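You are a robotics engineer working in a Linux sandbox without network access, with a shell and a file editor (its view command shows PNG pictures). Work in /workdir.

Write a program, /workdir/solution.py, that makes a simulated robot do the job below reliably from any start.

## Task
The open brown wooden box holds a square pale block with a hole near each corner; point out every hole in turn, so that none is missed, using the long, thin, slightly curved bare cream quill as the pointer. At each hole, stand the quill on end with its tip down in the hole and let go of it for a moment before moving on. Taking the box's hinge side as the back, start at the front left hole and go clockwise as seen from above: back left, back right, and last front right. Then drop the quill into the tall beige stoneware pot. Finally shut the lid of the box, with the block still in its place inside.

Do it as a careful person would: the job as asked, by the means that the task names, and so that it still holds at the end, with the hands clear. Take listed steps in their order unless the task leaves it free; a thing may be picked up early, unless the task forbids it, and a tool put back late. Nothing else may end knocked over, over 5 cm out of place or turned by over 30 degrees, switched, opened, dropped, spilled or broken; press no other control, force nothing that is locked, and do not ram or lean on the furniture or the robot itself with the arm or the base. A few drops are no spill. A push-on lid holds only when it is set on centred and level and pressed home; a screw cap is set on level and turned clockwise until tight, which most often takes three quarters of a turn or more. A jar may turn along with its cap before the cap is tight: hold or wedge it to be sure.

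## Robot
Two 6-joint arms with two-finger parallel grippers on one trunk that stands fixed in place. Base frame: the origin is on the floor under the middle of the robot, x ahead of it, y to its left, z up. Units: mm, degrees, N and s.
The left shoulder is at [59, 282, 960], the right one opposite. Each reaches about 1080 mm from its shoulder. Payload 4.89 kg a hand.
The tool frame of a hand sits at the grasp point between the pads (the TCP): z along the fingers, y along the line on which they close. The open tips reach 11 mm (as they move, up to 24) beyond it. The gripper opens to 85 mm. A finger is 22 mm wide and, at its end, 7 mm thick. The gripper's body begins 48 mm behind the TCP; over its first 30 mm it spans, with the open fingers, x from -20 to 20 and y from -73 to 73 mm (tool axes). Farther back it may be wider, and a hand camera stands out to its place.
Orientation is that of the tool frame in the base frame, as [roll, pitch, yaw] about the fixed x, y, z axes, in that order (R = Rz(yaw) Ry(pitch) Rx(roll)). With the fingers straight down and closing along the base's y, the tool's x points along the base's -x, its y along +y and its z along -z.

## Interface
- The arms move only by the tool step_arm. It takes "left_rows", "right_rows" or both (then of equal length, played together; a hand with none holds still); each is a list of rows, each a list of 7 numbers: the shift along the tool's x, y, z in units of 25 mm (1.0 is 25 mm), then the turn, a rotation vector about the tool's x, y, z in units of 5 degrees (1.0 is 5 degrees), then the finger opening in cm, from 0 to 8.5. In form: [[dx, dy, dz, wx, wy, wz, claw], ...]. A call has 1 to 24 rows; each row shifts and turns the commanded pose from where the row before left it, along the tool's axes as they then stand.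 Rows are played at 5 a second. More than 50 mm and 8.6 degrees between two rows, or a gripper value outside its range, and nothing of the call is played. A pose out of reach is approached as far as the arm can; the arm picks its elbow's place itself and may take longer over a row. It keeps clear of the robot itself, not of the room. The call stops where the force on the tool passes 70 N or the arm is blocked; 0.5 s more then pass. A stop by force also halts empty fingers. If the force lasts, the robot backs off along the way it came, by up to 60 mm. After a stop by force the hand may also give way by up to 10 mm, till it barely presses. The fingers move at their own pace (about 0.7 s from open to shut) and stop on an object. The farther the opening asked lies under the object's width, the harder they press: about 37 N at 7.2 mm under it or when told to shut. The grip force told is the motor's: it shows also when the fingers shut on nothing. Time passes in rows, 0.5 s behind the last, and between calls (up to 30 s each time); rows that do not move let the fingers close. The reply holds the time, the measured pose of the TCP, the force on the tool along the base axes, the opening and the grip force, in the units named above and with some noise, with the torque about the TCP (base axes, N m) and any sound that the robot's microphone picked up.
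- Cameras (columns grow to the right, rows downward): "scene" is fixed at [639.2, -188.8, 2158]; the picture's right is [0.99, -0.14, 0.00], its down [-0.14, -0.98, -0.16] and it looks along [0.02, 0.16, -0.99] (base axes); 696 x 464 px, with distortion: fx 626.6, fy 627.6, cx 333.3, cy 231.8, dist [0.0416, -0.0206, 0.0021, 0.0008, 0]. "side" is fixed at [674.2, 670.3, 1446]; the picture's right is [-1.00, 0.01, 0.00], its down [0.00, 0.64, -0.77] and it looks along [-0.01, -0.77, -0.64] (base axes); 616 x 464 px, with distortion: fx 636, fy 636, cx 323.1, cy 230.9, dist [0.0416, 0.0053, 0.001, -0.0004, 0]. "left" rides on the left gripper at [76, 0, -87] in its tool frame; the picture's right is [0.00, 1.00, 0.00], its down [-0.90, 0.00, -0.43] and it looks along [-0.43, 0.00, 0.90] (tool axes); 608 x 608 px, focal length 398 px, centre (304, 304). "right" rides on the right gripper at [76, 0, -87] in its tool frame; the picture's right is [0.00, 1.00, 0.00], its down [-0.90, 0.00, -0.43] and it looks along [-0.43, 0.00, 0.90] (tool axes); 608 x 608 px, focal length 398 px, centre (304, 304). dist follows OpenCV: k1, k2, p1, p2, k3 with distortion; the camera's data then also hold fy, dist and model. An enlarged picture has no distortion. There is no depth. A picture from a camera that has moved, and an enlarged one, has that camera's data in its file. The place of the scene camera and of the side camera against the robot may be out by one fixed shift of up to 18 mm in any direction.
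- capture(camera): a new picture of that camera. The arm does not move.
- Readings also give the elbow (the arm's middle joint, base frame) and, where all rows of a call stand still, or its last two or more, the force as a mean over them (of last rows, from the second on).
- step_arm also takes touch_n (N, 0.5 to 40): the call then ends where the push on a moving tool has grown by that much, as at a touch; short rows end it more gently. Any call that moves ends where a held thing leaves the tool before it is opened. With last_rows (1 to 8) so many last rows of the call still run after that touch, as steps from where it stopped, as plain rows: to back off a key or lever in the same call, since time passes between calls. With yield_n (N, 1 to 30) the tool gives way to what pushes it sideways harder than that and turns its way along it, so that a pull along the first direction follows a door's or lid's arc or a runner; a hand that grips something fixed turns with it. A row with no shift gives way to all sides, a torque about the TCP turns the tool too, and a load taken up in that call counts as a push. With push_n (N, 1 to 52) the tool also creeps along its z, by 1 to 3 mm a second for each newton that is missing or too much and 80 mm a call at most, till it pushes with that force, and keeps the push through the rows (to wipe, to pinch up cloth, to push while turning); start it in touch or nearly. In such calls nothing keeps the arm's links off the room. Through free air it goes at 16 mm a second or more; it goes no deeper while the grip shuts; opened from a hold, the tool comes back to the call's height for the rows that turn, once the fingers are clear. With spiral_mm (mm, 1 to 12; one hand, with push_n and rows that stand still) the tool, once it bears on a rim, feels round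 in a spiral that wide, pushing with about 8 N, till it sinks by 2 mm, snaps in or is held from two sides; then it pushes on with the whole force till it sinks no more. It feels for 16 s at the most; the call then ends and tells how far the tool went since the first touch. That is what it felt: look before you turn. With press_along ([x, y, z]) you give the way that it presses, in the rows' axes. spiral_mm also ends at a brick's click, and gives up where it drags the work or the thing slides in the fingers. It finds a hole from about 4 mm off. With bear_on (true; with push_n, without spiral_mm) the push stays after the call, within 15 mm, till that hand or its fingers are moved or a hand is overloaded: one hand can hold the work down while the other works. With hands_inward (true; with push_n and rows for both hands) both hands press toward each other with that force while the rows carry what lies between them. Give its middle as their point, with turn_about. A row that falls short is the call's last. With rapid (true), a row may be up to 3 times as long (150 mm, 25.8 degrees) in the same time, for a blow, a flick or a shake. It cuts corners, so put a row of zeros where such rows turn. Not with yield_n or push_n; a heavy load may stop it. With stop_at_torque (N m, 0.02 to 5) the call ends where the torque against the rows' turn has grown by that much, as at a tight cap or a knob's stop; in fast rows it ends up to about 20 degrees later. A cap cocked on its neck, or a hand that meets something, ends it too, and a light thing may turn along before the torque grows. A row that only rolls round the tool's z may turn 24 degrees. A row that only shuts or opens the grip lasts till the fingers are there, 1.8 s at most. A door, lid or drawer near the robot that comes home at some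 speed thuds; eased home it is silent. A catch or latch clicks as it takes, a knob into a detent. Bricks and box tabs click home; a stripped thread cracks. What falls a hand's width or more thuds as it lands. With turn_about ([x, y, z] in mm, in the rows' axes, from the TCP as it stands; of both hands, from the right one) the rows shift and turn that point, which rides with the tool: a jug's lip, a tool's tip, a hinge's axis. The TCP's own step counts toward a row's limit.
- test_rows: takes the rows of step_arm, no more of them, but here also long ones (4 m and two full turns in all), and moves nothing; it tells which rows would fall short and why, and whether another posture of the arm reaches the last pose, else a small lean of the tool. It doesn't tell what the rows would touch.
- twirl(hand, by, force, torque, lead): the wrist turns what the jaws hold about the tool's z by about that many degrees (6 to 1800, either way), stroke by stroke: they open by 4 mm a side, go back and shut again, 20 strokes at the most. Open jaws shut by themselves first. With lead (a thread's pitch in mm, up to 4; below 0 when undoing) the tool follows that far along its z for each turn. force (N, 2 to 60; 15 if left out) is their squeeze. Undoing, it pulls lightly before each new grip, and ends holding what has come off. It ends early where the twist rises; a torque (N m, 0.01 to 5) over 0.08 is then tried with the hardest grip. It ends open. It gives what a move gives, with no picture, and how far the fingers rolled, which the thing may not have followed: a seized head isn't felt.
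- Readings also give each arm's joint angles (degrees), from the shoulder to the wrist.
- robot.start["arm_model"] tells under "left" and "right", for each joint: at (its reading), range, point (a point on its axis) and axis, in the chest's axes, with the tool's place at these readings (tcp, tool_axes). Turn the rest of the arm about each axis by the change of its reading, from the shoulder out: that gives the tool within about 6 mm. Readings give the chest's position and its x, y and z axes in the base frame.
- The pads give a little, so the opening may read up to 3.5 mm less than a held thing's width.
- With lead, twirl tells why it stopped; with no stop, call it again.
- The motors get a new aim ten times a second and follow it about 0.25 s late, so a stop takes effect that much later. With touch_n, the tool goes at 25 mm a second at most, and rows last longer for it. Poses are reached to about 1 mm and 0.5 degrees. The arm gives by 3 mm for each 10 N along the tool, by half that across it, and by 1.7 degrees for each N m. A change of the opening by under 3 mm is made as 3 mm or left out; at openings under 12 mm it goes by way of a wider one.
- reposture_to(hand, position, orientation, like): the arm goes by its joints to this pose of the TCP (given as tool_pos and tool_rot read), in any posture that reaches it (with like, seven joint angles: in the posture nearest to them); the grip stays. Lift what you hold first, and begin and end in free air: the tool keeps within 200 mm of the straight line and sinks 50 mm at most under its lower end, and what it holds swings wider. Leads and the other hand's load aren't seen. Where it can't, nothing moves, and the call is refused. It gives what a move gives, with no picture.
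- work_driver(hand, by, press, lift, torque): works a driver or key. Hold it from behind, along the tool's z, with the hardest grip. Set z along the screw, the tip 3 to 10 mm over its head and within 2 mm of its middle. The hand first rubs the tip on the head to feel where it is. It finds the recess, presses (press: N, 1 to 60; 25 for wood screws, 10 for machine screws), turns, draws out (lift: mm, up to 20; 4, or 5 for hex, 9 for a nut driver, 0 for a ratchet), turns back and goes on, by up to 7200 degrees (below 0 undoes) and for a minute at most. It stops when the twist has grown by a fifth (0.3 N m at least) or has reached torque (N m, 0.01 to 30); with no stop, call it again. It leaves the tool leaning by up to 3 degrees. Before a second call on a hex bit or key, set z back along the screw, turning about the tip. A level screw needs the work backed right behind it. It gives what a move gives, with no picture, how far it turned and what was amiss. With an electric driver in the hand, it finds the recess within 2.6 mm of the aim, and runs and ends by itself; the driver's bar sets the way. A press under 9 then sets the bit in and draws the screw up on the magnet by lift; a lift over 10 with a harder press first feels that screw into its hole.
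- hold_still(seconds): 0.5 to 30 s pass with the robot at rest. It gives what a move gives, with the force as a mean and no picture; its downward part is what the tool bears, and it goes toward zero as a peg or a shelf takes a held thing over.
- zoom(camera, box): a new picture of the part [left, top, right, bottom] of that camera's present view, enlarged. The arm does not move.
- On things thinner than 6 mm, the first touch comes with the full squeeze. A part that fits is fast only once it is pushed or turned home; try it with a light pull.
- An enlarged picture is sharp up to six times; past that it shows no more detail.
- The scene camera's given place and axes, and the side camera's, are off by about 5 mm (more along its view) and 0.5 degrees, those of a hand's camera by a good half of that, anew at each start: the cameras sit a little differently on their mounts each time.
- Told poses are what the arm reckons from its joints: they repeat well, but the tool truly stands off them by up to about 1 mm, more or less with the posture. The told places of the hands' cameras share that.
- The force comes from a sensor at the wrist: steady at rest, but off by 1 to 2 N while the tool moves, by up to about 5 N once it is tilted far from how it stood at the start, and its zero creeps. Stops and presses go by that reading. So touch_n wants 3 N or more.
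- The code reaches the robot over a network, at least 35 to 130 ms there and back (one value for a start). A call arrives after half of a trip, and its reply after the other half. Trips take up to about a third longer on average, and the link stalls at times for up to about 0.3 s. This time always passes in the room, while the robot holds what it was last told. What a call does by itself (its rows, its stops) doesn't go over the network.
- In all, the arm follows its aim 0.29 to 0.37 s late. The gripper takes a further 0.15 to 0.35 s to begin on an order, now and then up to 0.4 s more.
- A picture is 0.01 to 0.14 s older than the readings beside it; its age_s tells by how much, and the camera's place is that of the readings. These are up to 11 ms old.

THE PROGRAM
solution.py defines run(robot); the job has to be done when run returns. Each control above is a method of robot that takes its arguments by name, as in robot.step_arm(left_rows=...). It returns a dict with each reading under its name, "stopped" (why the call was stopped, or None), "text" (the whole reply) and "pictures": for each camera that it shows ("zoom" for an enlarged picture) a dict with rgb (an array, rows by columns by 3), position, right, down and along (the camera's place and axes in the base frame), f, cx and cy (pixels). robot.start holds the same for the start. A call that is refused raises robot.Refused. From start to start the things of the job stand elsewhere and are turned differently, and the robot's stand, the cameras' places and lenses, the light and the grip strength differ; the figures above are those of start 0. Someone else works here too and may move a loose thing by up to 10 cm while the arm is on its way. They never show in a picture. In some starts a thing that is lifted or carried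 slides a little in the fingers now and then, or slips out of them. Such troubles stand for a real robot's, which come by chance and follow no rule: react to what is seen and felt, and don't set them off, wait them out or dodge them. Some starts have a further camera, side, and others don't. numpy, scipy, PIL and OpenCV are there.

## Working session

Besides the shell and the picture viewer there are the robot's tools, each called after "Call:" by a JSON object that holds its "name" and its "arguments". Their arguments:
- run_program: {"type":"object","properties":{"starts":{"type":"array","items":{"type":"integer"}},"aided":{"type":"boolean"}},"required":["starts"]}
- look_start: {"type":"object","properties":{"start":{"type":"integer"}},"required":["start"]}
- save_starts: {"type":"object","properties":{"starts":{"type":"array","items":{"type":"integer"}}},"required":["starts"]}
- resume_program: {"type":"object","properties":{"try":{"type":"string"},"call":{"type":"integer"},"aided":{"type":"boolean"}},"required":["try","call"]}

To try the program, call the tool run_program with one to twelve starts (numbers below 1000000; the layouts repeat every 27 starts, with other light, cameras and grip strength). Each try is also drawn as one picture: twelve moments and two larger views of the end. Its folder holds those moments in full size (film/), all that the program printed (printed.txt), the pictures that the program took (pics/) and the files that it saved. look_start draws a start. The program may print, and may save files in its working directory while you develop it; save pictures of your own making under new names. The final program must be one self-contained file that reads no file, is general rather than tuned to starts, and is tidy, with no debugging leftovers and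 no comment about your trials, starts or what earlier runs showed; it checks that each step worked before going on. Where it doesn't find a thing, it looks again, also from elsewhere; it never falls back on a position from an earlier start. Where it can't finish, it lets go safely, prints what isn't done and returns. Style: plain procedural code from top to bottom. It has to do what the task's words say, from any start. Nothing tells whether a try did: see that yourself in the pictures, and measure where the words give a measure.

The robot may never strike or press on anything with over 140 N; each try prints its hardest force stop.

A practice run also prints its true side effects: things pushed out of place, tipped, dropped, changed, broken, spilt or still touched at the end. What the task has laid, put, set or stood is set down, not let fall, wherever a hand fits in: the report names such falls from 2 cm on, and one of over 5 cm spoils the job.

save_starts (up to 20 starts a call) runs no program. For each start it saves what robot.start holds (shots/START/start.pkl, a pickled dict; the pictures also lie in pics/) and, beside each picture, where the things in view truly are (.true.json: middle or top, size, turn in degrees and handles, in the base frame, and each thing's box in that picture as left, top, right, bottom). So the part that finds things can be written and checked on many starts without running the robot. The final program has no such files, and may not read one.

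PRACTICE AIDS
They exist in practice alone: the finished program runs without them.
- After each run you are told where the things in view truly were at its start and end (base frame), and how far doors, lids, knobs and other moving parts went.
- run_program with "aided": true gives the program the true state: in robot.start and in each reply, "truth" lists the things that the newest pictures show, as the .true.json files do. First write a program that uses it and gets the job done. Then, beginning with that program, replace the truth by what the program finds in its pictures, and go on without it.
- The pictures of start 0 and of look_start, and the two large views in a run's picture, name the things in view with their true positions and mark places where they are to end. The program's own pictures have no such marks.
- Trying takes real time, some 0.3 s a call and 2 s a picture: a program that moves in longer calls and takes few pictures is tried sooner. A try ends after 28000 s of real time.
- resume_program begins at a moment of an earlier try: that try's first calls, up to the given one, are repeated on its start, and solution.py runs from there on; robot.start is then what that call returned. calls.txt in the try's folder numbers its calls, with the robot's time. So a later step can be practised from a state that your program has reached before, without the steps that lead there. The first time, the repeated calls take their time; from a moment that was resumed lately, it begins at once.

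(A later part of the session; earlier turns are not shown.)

```bash
cd /workdir && cat dev/p6_holes.py dev/p7_end.py
```

```text
# ---------------------------------------------------------------- pointing out the holes

def both_views(hand, points, margin):
    """The points as the working hand and the watching one see them; the block's place is corrected on the way."""
    own = look_closely(hand, points, margin)
    watch = look_closely(OTHER[hand], np.vstack([points, place(S.block, 1.2 * HOLES)]), margin)
    if not follow_block(watch):
        check_box(OTHER[hand])
    return own, watch


def slide_grasp(distance):
    """Take the quill to sit this much farther back in the fingers."""
    S.grasp = shifted(S.grasp, distance * S.grasp[1][:, 0])


def measure_grasp(hand, spread, with_tip):
    """See with both cameras how the quill sits in the fingers.

    Its tip shows only above the box, and it counts as slid lengthwise only as far as both cameras agree.
    """
    tool, guess = pose_of(hand), held_quill()
    stations = np.arange(QUILL_LENGTH)
    station = stations[norm(place(S.grasp, quill_line(stations)) - [0, 0, GRIP_DEPTH + 5]).argmin()]
    pinched = place(tool, place(S.grasp, quill_line(station)) * [1, 0, 1])
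    known = ties(station, pinched, [6, 2, 6], tool[1]) + [(station, pinched, guess[1][:, 0], 1.0)]
    views = both_views(hand, place(guess, quill_line([0, station])), 8 + spread[0])
    quill, traces = measure_quill(views, guess, spread, known, False)
    DBG('grasp', *views, 'moved', compose(inverse(tool), quill)[0] - S.grasp[0], 'pinch', local(tool, place(quill, quill_line(station))), [(float(t.seen), float(t.open)) for t in traces])
    if any(t.seen < min(30, 0.5 * t.open) for t in traces):
        raise Trouble("the quill isn't seen in the fingers")
    S.grasp = compose(inverse(tool), quill)
    if with_tip:
        tips = [trace(view, quill, (1, 1, 1, 20)).ends.get(0.0, quill[0]) for view in views]
        slide_grasp(np.median([0, *local(quill, tips)[:, 0]]))
        LOG('tips', local(quill, tips)[:, 0])


def tip_in_box():
    return bool(np.all(np.abs(local(S.box, held_quill()[0])[:2]) < BOX_HALF))


def lift_out(hand):
    """If the quill's tip is in the box, raise it above the rim."""
    rise = S.block[0][2] + HOVER - held_quill()[0][2]
    if rise > 5 and tip_in_box():
        glide(hand, raised(hand, pose_of(hand), rise), step=15)


def insert(hand, number):
    """Bring the quill's tip down to the bottom of the hole, feeling around if it lands on the edge."""
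    def over(height, aside=0.0):
        return upright_pose(S.grasp, place(S.block, HOLES[number] + S.bias[hand] + aside + height * UP), heading)

    def sound(aside):
        """Lower the tip till it touches; tells how far under the block's top it then seems to be."""
        glide(hand, over(SKIM - 2, aside), step=2)
        glide(hand, over(-HOLE_DEPTH - 7, aside), step=1.4, rest=0, touch_n=3.5)
        say(hand, 'in', number, '%g,%g' % tuple(aside[:2]), held_quill()[0] - place(S.block, HOLES[number]))
        return S.block[0][2] - held_quill()[0][2]

    def back_up():
        glide(hand, shifted(pose_of(hand), (S.block[0][2] + SKIM - held_quill()[0][2]) * UP), step=4)

    heading = hole_heading(hand, S.grasp, number)
    way = line(pose_of(hand), over(SKIM), 8)
    clear = tip_in_box() and all(is_free(hand, pose, S.opening[hand], (15, 1, 0, -99)) for pose in way)
    from_above = S.doubtful or not clear
    S.doubtful, length_known, asides = True, True, ASIDES
    for _ in range(10):
        if from_above:
            lift_out(hand)
            travel(hand, over(HOVER))
            check_box(OTHER[hand])
            measure_grasp(hand, (25, 4, 8, 0), True)
            way = line(pose_of(hand), over(HOVER), 8) + line(over(HOVER), over(55), 15) + line(over(55), over(SKIM), 8)
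        play(hand, way, rest=2)
        measure_grasp(hand, (10, 2, 4, 0), False)
        if not length_known:
            slide_grasp(sound(HOLES[number] * [0, -0.5, 0]))
            back_up()
        depth = sound(asides[0])
        if abs(depth - HOLE_DEPTH) < 4:
            S.bias[hand], S.doubtful = np.clip(S.bias[hand] + asides[0] / 2, -2, 2), False
            return
        on_edge = abs(depth) < 2.5
        slide_grasp(min(depth, 0))
        back_up()
        way, asides = [], asides[int(on_edge):]
        length_known = on_edge and len(asides) != 4
        from_above = not length_known
        if len(asides) == 0:
            break
    raise Trouble("the tip doesn't go into the hole")


def let_go(hand, number):
    """Lean the quill a little, as it will by itself in the wide hole, then open the fingers and draw them back."""
    hole, tool = place(S.block, HOLES[number]), pose_of(hand)
    lean, pivot = turn(6 * unit(np.cross(tool[1][:, 2], UP))), hole - 7 * UP
    play(hand, line(tool, (pivot + lean @ (tool[0] - pivot) + UP, lean @ tool[1]), 3))
    S.holder, S.standing, S.hole, S.worker = None, held_quill(), number, hand
    set_fingers(hand, GRIP_OPENING + 8)
    tool = pose_of(hand)
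    glide(hand, shifted(tool, -45 * unit(tool[1][:, 2] - 0.3 * UP)), step=10, rest=8)


def measure_standing(hand):
    """See with both cameras how the quill stands in its hole."""
    views = both_views(hand, place(seated(S.hole)[0], quill_line([10, QUILL_LENGTH])), 30)
    hole, (guess, known) = place(S.block, HOLES[S.hole]), seated(S.hole)
    guess = guess[0], axes(UP, S.standing[1][:, 1])[:, [2, 0, 1]]
    quill, traces = measure_quill(views, guess, (3, 6, 30, 4), known)
    DBG('stand', *views, quill[0] - hole, quill[1][:, 0], [(float(t.seen), float(t.open), list(t.ends)) for t in traces])
    astray = norm(place(quill, quill_line(HOLE_DEPTH)) - hole) > 4 or quill[1][2, 0] < 0.92
    if astray or any(t.seen < min(30, 0.5 * t.open) for t in traces):
        S.standing, S.lost = None, hole
        raise Trouble("the quill doesn't stand in the hole")
    S.standing, S.unsure = quill, False


def draw_out(goal):
    """Take the standing quill, with a hand that can bring it to the goal, and lift it out of the box."""
    grips = list(standing_grips(S.standing, (S.worker, OTHER[S.worker])))
    if not grips:
        rescue(S.standing, goal)
        return
    hand, pose, _ = next((grip for grip in grips if suits(grip[0], grip[2], goal)), grips[0])
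    set_fingers(hand, GRIP_OPENING)
    travel(hand, shifted(pose, -40 * pose[1][:, 2]))
    if hand != S.worker or S.unsure:
        S.worker, before = hand, S.standing
        post_watcher(OTHER[hand])
        measure_standing(hand)
        pose = shifted(pose, place(S.standing, quill_line(GRIP_STATION)) - place(before, quill_line(GRIP_STATION)))
    S.unsure = True
    glide(hand, pose, step=8, rest=2)
    pinch(hand, compose(inverse(pose), S.standing), -45 * pose[1][:, 2])
    out = shifted(pose, 22 * tangent(held_quill(), 10))
    upright = upright_pose(S.grasp, place(S.block, HOLES[S.hole]) + SKIM * UP, heading_of(pose[1][:, 2]))
    play(hand, line(pose_of(hand), out, 3) + line(out, upright, 6))


def pick_up(goal):
    """Find the quill and take it, however it lies or stands."""
    quill, S.doubtful = find_quill(), True
    gaps = norm(place(S.block, HOLES) - place(quill, quill_line(HOLE_DEPTH)))
    if gaps.min() < 6 and quill[1][2, 0] > 0.95:
        S.standing, S.hole, S.unsure = quill, gaps.argmin(), True
        draw_out(goal)
    elif quill_balls(quill)[:, 2].max() < S.table + 10 and any_grip(quill):
        pick_lying(quill, goal)
    else:
        rescue(quill, goal)


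def fetch(goal):
    """Get the quill into a hand that can take it to the goal; tells which hand."""
    if S.standing is not None:
        draw_out(goal)
    for _ in range(4):
        if S.holder is None:
            pick_up(goal)
        if S.holder is not None:
            if suits(S.holder, S.grasp, goal):
                return S.holder
            lay_down(goal)
    raise Trouble("no grip on the quill will do")


def point_out(number):
    hand = fetch(number)
    insert(hand, number)
    let_go(hand, number)
    measure_standing(hand)


# ---------------------------------------------------------------- the pot

def check_pot(hand):
    """See where the pot stands while this hand holds the quill over it; tells whether it is still where it was."""
    before, pose = S.pot, pot_watching_pose(OTHER[hand])
    if pose is not None:
        set_fingers(OTHER[hand], 85)
        travel(OTHER[hand], pose)
    if not (pose is not None and follow_pot(look(OTHER[hand])) or follow_pot(look(hand))) or norm(S.pot - before) > 20:
        lay_down("pot")
        find_pot()
        raise Trouble("the pot wasn't where it had been")
    return norm(S.pot - before) < 6


def leans_in_pot(view):
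    """How long a piece of the quill the view shows running from the pot's floor up to its wall."""
    tip, seen = S.pot - (POT_HEIGHT - 10) * UP, []
    for x, y in compass(14):
        aside = np.array([x, y, 0]) * (POT_MOUTH - 2)
        quill = tip, axes(S.pot + aside - tip, aside)[:, [2, 0, 1]]
        seen.append(trace(view, quill, (14, 4, 8, 0), False).seen)
    DBG('inpot', view, np.array(seen))
    return max(seen)


def seen_in_pot():
    hands = sorted(HANDS, key=lambda hand: norm(pose_of(hand)[0] - S.pot))
    for hand, offset in itertools.product(hands, ((-25, 0), (0, 25))):
        pose = viewing_pose(hand, S.pot + [*offset, 240], S.pot)
        if pose is not None:
            set_fingers(hand, 85)
            travel(hand, pose)
            if leans_in_pot(look_closely(hand, S.pot, 50)) > 70:
                return True
    return False


def drop_in_pot():
    """Lower the quill into the pot as far as the hand allows, and let it go."""
    if S.lost is not None and norm((S.lost - S.pot)[:2]) < 100 and seen_in_pot():
        return
    hand = fetch("pot")
    lift_out(hand)
    for _ in range(3):
        entry = pot_entry(hand, S.grasp)
        if entry is None:
            raise Trouble("the hand can't get at the pot")
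        heading, tip = entry
        travel(hand, upright_pose(S.grasp, S.pot + 35 * UP, heading))
        if check_pot(hand):
            break
    tip[:2] = S.pot[:2]
    above, inside = upright_pose(S.grasp, S.pot + 25 * UP, heading), upright_pose(S.grasp, tip, heading)
    glide(hand, above, step=10)
    glide(hand, inside, step=5, touch_n=3.5)
    say(hand, 'pot', held_quill()[0] - tip, tip)
    if held_quill()[0][2] > tip[2] + 40:
        glide(hand, above, step=10)
        lay_down(None)
        raise Trouble("the quill doesn't go into the pot")
    S.holder, S.lost = None, tip
    set_fingers(hand, PICK_OPENING)
    play(hand, [], rest=3)
    glide(hand, shifted(pose_of(hand), 50 * UP - 20 * pose_of(hand)[1][:, 2]), step=10)
    if not seen_in_pot():
        raise Trouble("the quill isn't seen in the pot")


# ---------------------------------------------------------------- the lid

def knob_pose(angle, lean, gap=0.0):
    """The tool's pose with the knob between the finger tips. The hand turns with the lid as far as the bench allows."""
    orientation = S.box[1] @ turn([0, 180 - min(90 - angle + lean, 70), 0])
    return place(lid_frame(angle), KNOB + [0, 0, gap + 0.15 * abs(lean)]) - 14 * orientation[:, 2], orientation


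def behind_lid(lean):
    """The poses just above the lid's edge and beside its knob, both well behind its face."""
    beside = knob_pose(S.lid, lean, 8)
    return shifted(beside, -36 * lid_frame(S.lid)[1][:, 0]), beside


def lid_is_shut(hand):
    """Whether both cameras see the lid's knob where it is with the lid down."""
    knob = place(lid_frame(0), KNOB)
    post_watcher(hand)
    post_watcher(OTHER[hand])
    around, votes = np.indices((29, 29, 41)).transpose(1, 2, 3, 0).reshape(29 * 29, 41, 3) - [14, 14, 10], []
    for view in (look(hand), look(OTHER[hand])):
        shade, reach = np.log(smoothed(view, knob, 2.0)[..., 1] + 6), 11 * view.focal[0] / norm(knob - view.told[0])
        brighter = shade - np.max([moved(shade, u * reach) for u in compass(10)], 0)
        votes.append(np.nan_to_num(sample(brighter, project(view, knob + around)), nan=-1).ravel())
        DBG('knobview', view)
    best = np.sum(votes, 0).argmax()
    DBG('knobseen', around.reshape(-1, 3)[best], np.array(votes)[:, best])
    return np.min(votes, 0)[best] > 0.2 and around.reshape(-1, 3)[best, 2] < 6


def shut_lid():
    """Take the lid by its knob and lead it down."""
    hands = sorted(HANDS, key=lambda hand: norm(S.arms[hand].base - S.box[0]))
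    if S.lid < 45:
        if lid_is_shut(hands[0]):
            return
        if measure_box([look(hand) for hand in HANDS], range(48, 106, 3))[1] < 0.5:
            S.lid = 0.0
            raise Trouble("the lid is seen neither shut nor open")
    check_box(hands[1])
    if norm(local(S.box, S.block[0])[:2]) > 25:
        raise Trouble("the block isn't in its place")
    choices = [(hand, lean) for hand in hands for lean in range(-4, 25, 2)
               if all(solve_arm(hand, shifted(pose, 6 * S.box[1][:, 0])) is not None for pose in behind_lid(lean))]
    if not choices:
        raise Trouble("no hand can get at the lid's knob")
    hand, lean = choices[0]
    set_fingers(hand, 30)
    travel(hand, behind_lid(lean)[0])
    post_watcher(OTHER[hand])
    if measure_box([look(hand), look(OTHER[hand])], S.lid + np.arange(-12, 13, 3))[1] < 0.5:
        raise Trouble("the lid isn't where it was")
    above, beside = behind_lid(lean)
    glide(hand, above, step=8)
    if glide(hand, beside, step=3, touch_n=4):
        glide(hand, above, step=8)
        raise Trouble("the fingers touch the lid's edge")
    start = S.lid - 2
    glide(hand, knob_pose(start, lean), step=3, rest=2)
    set_fingers(hand, 9)
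    say(hand, 'knob', lean)
    try:
        if not 10 < S.reading[hand + "_gripper_width"] < 14:
            raise Trouble("the fingers missed the knob")
        S.lid = 0.0
        play(hand, [knob_pose(angle, lean) for angle in np.arange(start - 3, 12, -3)])
        say(hand, 'low')
        play(hand, [knob_pose(angle, lean) for angle in np.arange(12, -4, -1)], rest=0, touch_n=5)
        say(hand, 'down', pose_of(hand)[0] - knob_pose(0, lean)[0])
    finally:
        set_fingers(hand, 30)
        glide(hand, shifted(pose_of(hand), 45 * unit(0.8 * UP - pose_of(hand)[1][:, 2])), step=10)
    if not lid_is_shut(hand):
        raise Trouble("the lid isn't seen to be shut")


# ---------------------------------------------------------------- the job

def take_stock():
    """After a mishap: find out whether the quill is still in the fingers."""
    hand, S.holder = S.holder, None
    if hand is not None:
        play(hand, [], rest=3)
        if holds(hand):
            S.holder = hand
        else:
            S.lost = place(compose(pose_of(hand), S.grasp), [60, 0, 0])
            glide(hand, raised(hand, pose_of(hand), 40), step=15)
            set_fingers(hand, PICK_OPENING)


def attempt(step, *arguments):
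    """Try the step till it works, or till the same trouble keeps coming back."""
    troubles = []
    while True:
        try:
            if troubles:
                take_stock()
            return step(*arguments)
        except Trouble as trouble:
            print("Trouble:", trouble)
            TROUBLE(step.__name__, trouble)
            troubles.append(str(trouble))
            if len(troubles) == 14 or str(trouble) not in (SLIPPED, MISSED) and troubles.count(str(trouble)) == 3:
                raise


def put_away():
    if S.holder is not None:
        lift_out(S.holder)
        lay_down(None)


def withdraw():
    """Lay down the quill if it is still held, and take both hands back."""
    for step in [(put_away,)] + [(travel, hand, S.home[hand]) for hand in HANDS]:
        try:
            attempt(*step)
        except Exception as trouble:
            print("The hands couldn't be cleared (%s)." % trouble)


def run(robot):
    begin(robot)
    steps = [("finding the box", find_box), ("finding the pot", find_pot)]
    steps += [("pointing out the %s hole" % name, point_out, number) for number, name in enumerate(HOLE_NAMES)]
    steps += [("dropping the quill into the pot", drop_in_pot), ("shutting the lid", shut_lid)]
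    try:
        while steps:
            attempt(*steps[0][1:])
            DBG('done', steps[0][0], S.reading['t'])
            steps.pop(0)
        print("Done.")
    except Exception as trouble:
        print("Not done (%s): %s." % (trouble, ", ".join(step[0] for step in steps)))
    withdraw()
```

```bash
cd /workdir && cat dev/p4_quillsee.py; cat dev/dbg.py; cat dev/mont.py dev/off.py dev/sum.sh dev/r.sh dev/g.sh dev/ed.py
```

```text
# ---------------------------------------------------------------- seeing the quill
#
# What is known of the quill is kept as marks (station, point, direction, doubt): the quill's middle line at that
# station lies level with the point along the direction, to within the doubt.

def hidden(view, points):
    """Which points the box, the pot, the block or a hand hide from the view."""
    eye = lens_frame(view)[0]
    rays, lengths = unit(eye - points), norm(eye - points)
    probes = points[:, None] + rays[:, None] * np.arange(2, 130, 3.0)[:, None]
    covered = (room_distance(probes.reshape(-1, 3)).reshape(len(points), -1) < 0.5).any(1)
    balls = view.arms[norm(view.arms[:, :3] - eye) > view.arms[:, 3] + 20]
    offsets = balls[None, :, :3] - points[:, None]
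    nearest = np.clip((offsets * rays[:, None]).sum(2), 0, lengths[:, None])
    return covered | (norm(offsets - nearest[..., None] * rays[:, None]) < balls[:, 3]).any(1)


def trace(view, quill, spread, with_ends=True):
    """Look for the quill in the view, up to spread = (tip, bow, cut end, lengthwise) mm off its guessed pose.

    Gives its marks, ends and widths, and how many mm of it lie open to the view, are seen, and are seen to be pale.
    """
    step, eye, axis = 0.2, lens_frame(view)[0], quill[1][:, 0]
    stations = np.arange(-spread[3] - 5, QUILL_LENGTH + spread[3] + 5, 0.5)
    points = place(quill, quill_line(stations))
    across = unit(np.cross(axis, points - eye))
    middle = int((1.3 * max(spread[0], spread[2]) + spread[1] + 5) / step)
    offsets = np.arange(-middle, middle + 1) * step
    image = paleness(smoothed(view, points[len(points) // 2], 0.2))
    sharp = sample(image, project(view, points[:, None] + offsets[:, None] * across[:, None]))
    strip = ndimage.convolve1d(sharp, np.full(7, 1 / 7), axis=0)

    # A bar has an edge on either side; one that is paler than its ground counts most.
    rise = np.nan_to_num(np.roll(strip, -3, 1) - np.roll(strip, 3, 1))
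    radii = np.interp(stations, QUILL_X, np.maximum(QUILL_RADIUS, 1.4))
    rows, columns = np.arange(len(stations))[:, None], np.arange(len(offsets))
    reach = np.round(radii / step).astype(int)[:, None]
    left, right = rise[rows, (columns - reach) % len(offsets)], -rise[rows, (columns + reach) % len(offsets)]
    bar = np.tanh(np.maximum(np.minimum(left, right), 0.4 * np.minimum(np.abs(left), np.abs(right))) / 0.04)

    share, bow = stations / QUILL_LENGTH, quill_line(stations)[:, 1] / max(QUILL_BOW)
    shapes = np.array(list(itertools.product(*(np.arange(-s, s + 0.01, d) for s, d in zip(spread, (0.5, 1.0, 0.5))))))
    curves = np.round(shapes @ np.array([1 - share, bow, share])[:, ::6] / step).astype(int) + middle
    weight = ((stations > 0) & (stations < QUILL_LENGTH))[::6]
    best = shapes[(bar[rows[::6, 0], curves] @ weight).argmax()]
    curve = np.round(best @ [1 - share, bow, share] / step).astype(int) + middle

    # Each edge is then placed by itself.
    bands = [curve[:, None] + sign * reach + np.arange(-4, 5) for sign in (-1, 1)]
    edges = [band[rows[:, 0], np.abs(rise[rows, band]).argmax(1)] for band in bands]
    centres = points + across * ((offsets[edges[0]] + offsets[edges[1]]) / 2)[:, None]
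    strength = bar[rows, curve[:, None] + np.arange(-2, 3)].max(1)
    in_view = np.isfinite(strip[rows[:, 0], curve]) & ~hidden(view, centres)

    # An end counts only where it shows against an even ground.
    ground = np.nan_to_num(np.mean([sharp[rows, curve[:, None] + sign * np.arange(14, 19)] for sign in (-1, 1)], (0, 2)))
    paler = np.nan_to_num(sharp[rows, curve[:, None] + np.arange(-3, 4)].mean(1) - ground)
    contrast, ends, slide = np.abs(paler), {}, 0.0
    for station, inward in ((QUILL_LENGTH, -1), (0.0, 1)) if with_ends else ():
        places = np.flatnonzero(np.abs(stations - station) <= spread[3])
        inner, outer = (places[:, None] + sign * inward * np.arange(1, 9) for sign in (1, -1))
        drop = contrast[inner].mean(1) - contrast[outer].mean(1)
        even = np.abs(ground[inner].mean(1) - ground[outer].mean(1)) < 0.6 * drop
        last = [np.sum(strength[i::-inward][3:33] > 0.6) < 4 for i in places]
        drop *= even & last & in_view[inner].all(1) & in_view[outer].all(1)
        if drop.max() > 0.04:
            end = places[drop.argmax()]
            point = points[end] + across[end] * offsets[curve[end]]
            slant = abs(axis @ unit(point - eye))
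            ends[station] = point + inward * axis * QUILL_RADIUS[0] * slant / np.sqrt(1.05 - slant ** 2)
            slide = (ends[station] - points[end]) @ axis + stations[end] - station

    on_quill = in_view & (stations - slide > 2) & (stations - slide < QUILL_LENGTH - 2)
    found = on_quill & (strength > 0.45)
    marks = [(stations[i] - slide, centres[i], unit(np.cross(axis, centres[i] - eye)), 0.35 / strength[i])
             for i in np.flatnonzero(found) if i % 4 == 0]
    marks += [(station, point, unit(np.cross(np.cross(axis, point - eye), point - eye)), 0.4)
              for station, point in ends.items()]
    return SimpleNamespace(marks=marks, ends=ends, stations=stations[found] - slide,
                           widths=(edges[1] - edges[0])[found] * step, seen=found.sum() / 2, open=on_quill.sum() / 2,
                           pale=(found & (paler > 0.08)).sum() / 2)


def ties(station, point, doubts, directions=np.eye(3)):
    return [(station, point, direction, doubt) for direction, doubt in zip(directions.T, doubts)]


def fit_quill(marks, guess):
    """The quill's pose that suits the marks best."""
    stations, points, directions, doubts = (np.array(column) for column in zip(*marks))
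    share, arch = stations / QUILL_LENGTH, max(QUILL_BOW)
    blend = np.column_stack([1 - share, quill_line(stations)[:, 1] / arch, share])

    def misfit(x):
        tip, bow, end = x.reshape(3, 3)
        shape = [(norm(end - tip) - QUILL_LENGTH) / 0.5, (norm(bow) - arch) / 0.4, bow @ unit(end - tip) / 0.1]
        return np.r_[((blend @ x.reshape(3, 3) - points) * directions).sum(1) / doubts, shape]

    start = np.r_[guess[0], arch * guess[1][:, 1], place(guess, [QUILL_LENGTH, 0, 0])]
    rough = optimize.least_squares(misfit, start, loss="soft_l1").x
    tip, bow, end = optimize.least_squares(misfit, rough, loss="cauchy", f_scale=1.5).x.reshape(3, 3)
    return tip, axes(end - tip, bow)[:, [2, 0, 1]]


def measure_quill(views, guess, spread, known, with_ends=True):
    """The quill's pose from the views and the marks known beforehand, and what each view showed of it."""
    loose = [mark for station in (0, 60, 120) for mark in ties(station, place(guess, quill_line(station)), [15] * 3)]
    quill = guess
    for reach in (spread, (2, 1, 2, max(spread[3] / 2, 3)), (1, 1, 1, 3)):
        traces = [trace(view, quill, reach, with_ends) for view in views]
        marks = [mark for t in traces if t.seen > 12 for mark in t.marks]
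        quill = fit_quill(marks + known + loose, quill)
    return quill, traces


def spot_quill(view, frame, half):
    """Likely frames of the quill lying in the frame's plane: bare pale lines as long as it is, the clearest first."""
    image, grid = top_view(view, frame, half, 1.0)
    pale = cv2.GaussianBlur(paleness(image), (0, 0), 0.8)
    size = int(norm(pale.shape))
    headings, scores = np.arange(0, 180, 4), []
    for heading in headings:
        matrix = cv2.getRotationMatrix2D((pale.shape[1] / 2, pale.shape[0] / 2), -float(heading), 1)
        matrix[:, 2] += (size - np.array(pale.shape[::-1])) / 2
        strip = cv2.blur(np.nan_to_num(cv2.warpAffine(pale, matrix, (size, size), borderValue=np.nan), nan=2), (1, 7))
        left, right, far_left, far_right = (np.roll(strip, n, 1) for n in (5, -5, 16, -16))
        ridge = np.tanh(np.maximum(strip - np.maximum(left, right) - 0.02, 0) / 0.07)
        vane = np.minimum(np.maximum(np.abs(left - far_left), np.abs(right - far_right)) + np.abs(left - right), 0.2) / 0.2
        body = cv2.blur(cv2.dilate(ridge * (1 - 0.4 * vane), np.ones((1, 5))), (3, 110))
        beyond = cv2.blur(cv2.dilate(ridge, np.ones((1, 7))), (3, 14))
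        score = body - 0.3 * (np.roll(beyond, 72, 0) + np.roll(beyond, -72, 0))
        scores.append(cv2.warpAffine(score, matrix, pale.shape[::-1], flags=cv2.WARP_INVERSE_MAP | cv2.INTER_LINEAR))
    found = []
    for i, j in peaks(np.max(scores, 0) * (grid[..., 0] < S.box[0][0] + CLUTTER), 4, 30, 0.45):
        spin = frame[1] @ turn(headings[np.argmax([score[i, j] for score in scores])] * UP)
        found.append((grid[i, j] - spin @ [QUILL_LENGTH / 2, 1.5, 0], spin))
        RAW.append((grid[i, j], np.max(scores, 0)[i, j]))
    return found


def reversed_quill(quill):
    return compose(quill, (np.array([QUILL_LENGTH, 0, 0]), turn([0, 180, 0])))


def on_bench():
    return [(station, (S.table + 1.9) * UP, UP, 0.3) for station in (0, 60, 120)]


def shape_error(seen, reverse=False):
    """How far the widths that were seen are from the quill's, in mm."""
    stations = QUILL_LENGTH - seen.stations if reverse else seen.stations
    misfit = seen.widths - 2 * np.interp(stations, QUILL_X, QUILL_RADIUS)
    return np.abs(misfit - np.clip(np.median(misfit), -0.3, 0.3)).mean()


def identify_quill(view, guess):
    """The quill's pose if it is the quill that lies on the bench near the guess; else None.

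    Among the feathers behind the box only a shaft with both its ends in sight will do.
    """
    quill, (seen,) = measure_quill([view], guess, (7, 5, 7, 12), on_bench())
    if seen.seen > 60 and shape_error(seen, True) < shape_error(seen):
        quill, (seen,) = measure_quill([view], reversed_quill(quill), (2, 1, 2, 6), on_bench())
    slack = [abs((point - place(quill, quill_line(station))) @ quill[1][:, 0]) for station, point in seen.ends.items()]
    DBG('ident', view, place(quill, [60, 1.5, 0]), heading_of(quill[1][:, 0]), seen.seen, seen.open, np.array(slack), seen.seen > 5 and round(shape_error(seen), 2))
    if seen.seen < 95 or not slack or max(slack) > 3:
        return None
    beside_box = place(quill, [60, 0, 0])[0] < S.box[0][0] + FREE_STRIP[1] + 20
    return quill if shape_error(seen) < (0.34 if len(slack) == 2 else 0.25 * beside_box) else None


def pale_lines(view, point):
    """A picture that is near 1 on pale bars as wide as the quill would be at the point, and 0 elsewhere."""
    pale = paleness(smoothed(view, point, 0.7))
    reach = 4.5 * view.focal[0] / norm(point - view.told[0])
    ridge = np.max([pale - np.maximum(moved(pale, u * reach), moved(pale, -u * reach)) for u in compass(12)[:6]], 0)
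    return np.tanh(np.maximum(ridge - 0.02, 0) / 0.07).astype(np.float32)


def by_hinge(points, within):
    """Which points lie along the gap under the open lid, where the bench shows through as a pale line."""
    return norm((local(S.box, points) - HINGE)[:, ::2]) < within


def spot_fallen(views, middle):
    """Likely frames of the quill in any position around the middle: pale lines on which the views agree."""
    step, corner = 2.0, np.array([middle[0] - 150, middle[1] - 170, S.table + 2])
    grid = corner + step * np.indices((150, 170, 80)).transpose(1, 2, 3, 0).reshape(150 * 170, 80, 3)
    votes = [np.nan_to_num(sample(pale_lines(view, middle), project(view, grid))) for view in views]
    votes = np.sort(votes, 0)[:-1].mean(0).ravel()
    strong = np.argsort(-votes)[:20000]
    points = grid.reshape(-1, 3)[strong]
    strong = strong[(room_distance(points) > 0.5) & ~by_hinge(points, 12)]
    volume = np.zeros(len(votes))
    volume[strong] = votes[strong]
    volume = ndimage.maximum_filter(volume.reshape(150, 170, 80), 2)
    a, b = grid.reshape(-1, 3)[np.random.default_rng(0).choice(strong[:3000], (2, 60000))]
    a, b = (ends[np.abs(norm(a - b) - 70) < 40][:15000] for ends in (a, b))
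    lines = (a + b)[:, None] / 2 + unit(b - a)[:, None] * np.arange(-110, 111, step)[:, None]
    along = ndimage.map_coordinates(volume, np.moveaxis((lines - corner) / step + 0.5, -1, 0), order=1)
    scores, found = ndimage.uniform_filter1d(along, int(QUILL_LENGTH / step), mode="constant"), []
    centres, best = lines[np.arange(len(lines)), scores.argmax(1)], scores.max(1)
    while len(found) < 5 and best.max() > 0.12:
        centre, axis = centres[best.argmax()], unit(b - a)[best.argmax()]
        RAW.append((centre, axis, best.max()))
        found.append((centre - axis * QUILL_LENGTH / 2, axes(axis, np.array([0.3, 0.2, 1]))[:, [2, 0, 1]]))
        best[(norm(np.cross(centres - centre, axis)) < 8) & (np.abs(unit(b - a) @ axis) > 0.95)] = 0
    return found


def seated(number):
    """The guessed pose of the quill standing in the hole, and the marks that the hole gives."""
    hole = place(S.block, HOLES[number])
    marks = ties(0, hole - HOLE_DEPTH * UP, [1.2, 1.2, 0.6]) + ties(HOLE_DEPTH, hole, [0.8, 0.8, 1])
    return (hole - HOLE_DEPTH * UP, axes(UP, S.block[1][:, 1])[:, [2, 0, 1]]), marks


def identify_fallen(views, guess, spread, known):
    """How surely the views show the quill near the guess, and its pose, with the lower end taken for its tip."""
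    quill, traces = measure_quill(views, guess if guess[1][2, 0] > 0 else reversed_quill(guess), spread, known)
    points = quill_balls(quill)[:, :3]
    traces = [t for t, view in zip(traces, views) if abs(quill[1][:, 0] @ unit(view.told[0] - points[6])) < 0.985]
    DBG('fallen', place(quill, [60, 1.5, 0]), quill[1][:, 0], [(float(t.seen), float(t.open), float(t.pale), list(t.ends)) for t in traces], room_distance(points).min(), points[:, 2].min() - S.table)
    resting = min(room_distance(points).min(), points[:, 2].min() - S.table) < 8
    other_thing = points[6, 0] > S.box[0][0] + CLUTTER or by_hinge(points, 22).mean() > 0.6
    if other_thing or not resting or sum(t.seen > 45 for t in traces) < 3:
        return 0.0, quill
    ends = sum(len(t.ends) for t in traces)
    return sum(t.seen + t.pale for t in traces) / sum(t.open for t in traces) + 0.1 * min(ends, 4), quill


def fallen_in(views, middle):
    """The quill's pose if the views show it around the middle, in a hole or in any other position; else None."""
    found = [identify_fallen(views, guess, (6, 6, 6, 16), []) for guess in spot_fallen(views, middle)]
    if norm(middle - S.block[0]) < 100:
        found += [identify_fallen(views, guess, (3, 6, 30, 4), known) for guess, known in map(seated, range(4))]
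    merit, quill = max(found + [(0.0, None)], key=lambda pair: pair[0])
    RAW.append(found)
    return quill if merit > 1.7 else None


# ---- development helpers
import pickle
np.set_printoptions(precision=2,suppress=True,linewidth=200)
def keep(name,v):
    cv2.imwrite(name+'.png',v.rgb[:,:,::-1]);pickle.dump(dict(view=vars(v),reading={k:x for k,x in S.reading.items() if k not in('pictures','arm_model','text')},mount=S.mount,opening=S.opening),open(name+'.pkl','wb'));return v
def truth(r,name):
    for x in r.get('truth',[]):
        if x['name']==name:return x
def qtruth(cams=('left','right','side','scene')):
    for c in cams:
        t=truth(S.robot.capture(camera=c),'curved long quill')
        if t:return t
def qframe(t):
    R=turn([0,0,t['yaw']]);R=R@turn([0,0,180])@turn([0,0,0]);x=-R[:,0];R=turn([0,0,t['yaw']])@turn([180,0,0])
    return np.array(t['centre'])-R@[60,1.5,0],R
def aided_world(r):
    h=np.array(truth(r,'first jig hole')['top'])+[19,-19,0]
    S.box=(np.array([h[0],h[1],760.]),np.eye(3));S.block=(np.array([h[0],h[1],783.]),np.eye(3))
    S.pot=np.array([*truth(r,'stoneware feather pot')['centre'][:2],885.])
def say(h,*a):
    r=S.reading;LOG(*a,'|',h,'F',r[h+'_force'],'w',r[h+'_gripper_width'],r[h+'_grasp_force'])
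def tool(az,th,roll=0): return turn([0,0,az])@turn([0,180-th,0])@turn([0,0,roll])
_n=[0]
def DBG(tag,*a):
    vs=[x for x in a if isinstance(x,SimpleNamespace) and hasattr(x,'rgb')]
    names=[]
    for v in vs:
        _n[0]+=1;names.append('%03d_%s'%(_n[0],tag))
        if hasattr(S.robot,'capture'):keep(names[-1],v)
    LOG(tag,*[n[:3] for n in names],*[(list(x) if isinstance(x,dict) else x) for x in a if not(isinstance(x,SimpleNamespace) and hasattr(x,'rgb'))])
def keep(name,v):
    st={k:x for k,x in vars(S).items() if k not in('robot','reading','views','sightings','arms')}
    cv2.imwrite(name+'.png',v.rgb[:,:,::-1]);pickle.dump(dict(view=vars(v),reading={k:x for k,x in S.reading.items() if k not in('pictures','arm_model','text')},state=st),open(name+'.pkl','wb'));return v
def overlay(v,Q=None,tr=None):
    im=(255*(v.rgb[:,:,::-1]/255.)**.7).astype(np.uint8).copy()
    if Q is not None:
        s=np.arange(0,121,4.);P=place(Q,quill_line(s));n=unit(np.cross(Q[1][:,0],P-lens_frame(v)[0]))*np.interp(s,QUILL_X,QUILL_RADIUS)[:,None]
        for u in project(v,np.vstack([P+n,P-n])):cv2.circle(im,tuple(np.round(u*8).astype(int).clip(-9999,9999)),7,(255,255,0),-1,cv2.LINE_AA,3)
    if tr is not None:
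        for m in tr.marks:cv2.circle(im,tuple(np.round(project(v,m[1])*8).astype(int)),8 if 0<m[0]<120 else 20,(0,0,255),-1,cv2.LINE_AA,3)
    return im
RAW=[]

def LOG(*a):
    a=[round(float(x),2) if isinstance(x,(float,np.floating)) else x for x in a]
    if hasattr(S.robot,'capture'):
        with open('log.txt','a') as f:print('%.0f'%S.reading['t'],*a,file=f)
    else:print(*a)
def TROUBLE(step,t):
    LOG('TROUBLE',step,t)
    if hasattr(S.robot,'capture'):
        for c in S.views:
            if c!='scene':DBG('trouble',view_of(S.robot.capture(camera=c)['pictures'][c],c))
        q=qtruth();LOG('TRUTH',q and (q['centre'],q['yaw'],q['tilt']))
import sys,cv2,numpy as np
def mont(fs,out='/tmp/m.png',cols=3,size=608,gain=1.0):
    ims=[]
    for f in fs:
        im=cv2.imread(f) if isinstance(f,str) else f
        s=size/max(im.shape[:2]);im=cv2.resize(im,None,fx=s,fy=s,interpolation=cv2.INTER_AREA if s<1 else cv2.INTER_CUBIC)
        if gain!=1: im=(255*(im/255.)**(1/gain)).astype(np.uint8)
        c=np.zeros((size,size,3),np.uint8);c[:im.shape[0],:im.shape[1]]=im[:size,:size]
        if isinstance(f,str):cv2.putText(c,f[-34:],(4,14),0,.45,(0,255,255),1)
        ims.append(c)
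    while len(ims)%cols:ims.append(np.zeros_like(ims[0]))
    cv2.imwrite(out,np.vstack([np.hstack(ims[i:i+cols]) for i in range(0,len(ims),cols)]))
if __name__=='__main__':
    mont(sys.argv[4:],cols=int(sys.argv[1]),size=int(sys.argv[2]),gain=float(sys.argv[3]))
import sys;sys.path.insert(0,"/workdir/dev")
import glob,os,json
_src=''.join(open(f).read() for f in sorted(glob.glob('/workdir/dev/p[0-9]_*.py')))+open('/workdir/dev/dbg.py').read()
open('/tmp/_all.py','w').write(_src)
exec(compile(_src,'/tmp/_all.py','exec'))
def load_start(s):
    d=pickle.load(open(f'/workdir/shots/{s}/start.pkl','rb'))
    T={}
    for f in glob.glob(f'/workdir/shots/{s}/pics/*.true.json'):
        for t in json.load(open(f))['things']: T[t['name']]=t
    d['truth']=list(T.values());begin(SimpleNamespace(start=d));return d
def load(f):
    d=pickle.load(open(f+'.pkl','rb'))
    if 'view' not in d: return view_of(d,'left')
    S.reading=d['reading'];vars(S).update(d.get('state',{}));return SimpleNamespace(**d['view'])
from mont import mont
#!/bin/bash
# usage: sum.sh runprefix [pattern]
P=${2:-'in|TROUBLE|TRUTH|LOST|STOP|fgrip|reached|laid|noblock|knob|down'}
for d in $(ls -d /workdir/runs/$1_start* | sort -V); do echo "== ${d##*/} $(tail -1 $d/printed.txt | cut -c1-80)"; grep -E "^[0-9]+ ($P) " $d/log.txt | sed 's/| left F/|L/;s/| right F/|R/' | python3 -c "
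import sys,re
o=[]
for l in sys.stdin:
    l=l.strip();m=re.match(r'(\d+) in (\d) (\S+) \[\s*\S+\s+\S+\s+([-\d.]+)',l)
    if m:o.append(f'h{m[2]}'+('' if m[3] in('0','0,0') else '('+m[3]+')')+f':{float(m[4]):.0f}')
    else:o.append('\n   '+re.sub(r' +',' ',l)[:${3:-130}]+'\n  ')
print('  ',re.sub(r'\n\s*\n','\n',' '.join(o)).rstrip())"; done
for d in /workdir/runs/$1_start*; do echo "== ${d##*/} $(tail -1 $d/printed.txt)"; grep -E '^[0-9]+ R ' $d/log.txt | grep ' ok ' | awk '{k=$3" "$4; n[k]++; w[k]+=$6; f[k]+=$7; w2[k]+=$8; f2[k]+=$9} END{for(k in n) printf "  %s ok %d w %.1f f %.0f -> %.1f %.0f\n",k,n[k],w[k]/n[k],f[k]/n[k],w2[k]/n[k],f2[k]/n[k]}' | sort; grep -E '^[0-9]+ (R .*LOST|LOST)' $d/log.txt | sed -E 's/^[0-9]+ LOST [a-z]* stopped in row ([0-9]+).*/r\1/; s/the_quill_has_left_t//' | tr '\n' ';' | cut -c1-900; echo; done
for d in /workdir/runs/$1_start*; do echo "${d##*/}: $(grep -E '^[0-9]+ (grip|pinched|LOST|carried|TROUBLE|TRUTH|nogrip) ' $d/log.txt | sed -E 's/^[0-9]+ grip (l|r)[a-z]* /\1/; s/^[0-9]+ pinched.* w ([0-9.]+) ([0-9.]+)/w\1/;s/^[0-9]+ carried.* w ([0-9.]+) ([0-9.]+)/c\1/; s/^([0-9]+) LOST [a-z]* stopped in row ([0-9]+).*/LOST!\1r\2/; s/, /,/g; s/100.0,//; s/.*TROUBLE.*has left.*//' | tr '\n' ' ')"; done
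def sub(f,a,b,n=1):
    f='/workdir/dev/'+f;s=open(f).read();assert s.count(a)>=1,(f,a);open(f,'w').write(s.replace(a,b) if n==0 else s.replace(a,b,n))
def cut(f,a,b,new):
    f='/workdir/dev/'+f;s=open(f).read();i=s.index(a);j=s.index(b,i+1) if b else len(s);open(f,'w').write(s[:i]+new+s[j:])
```

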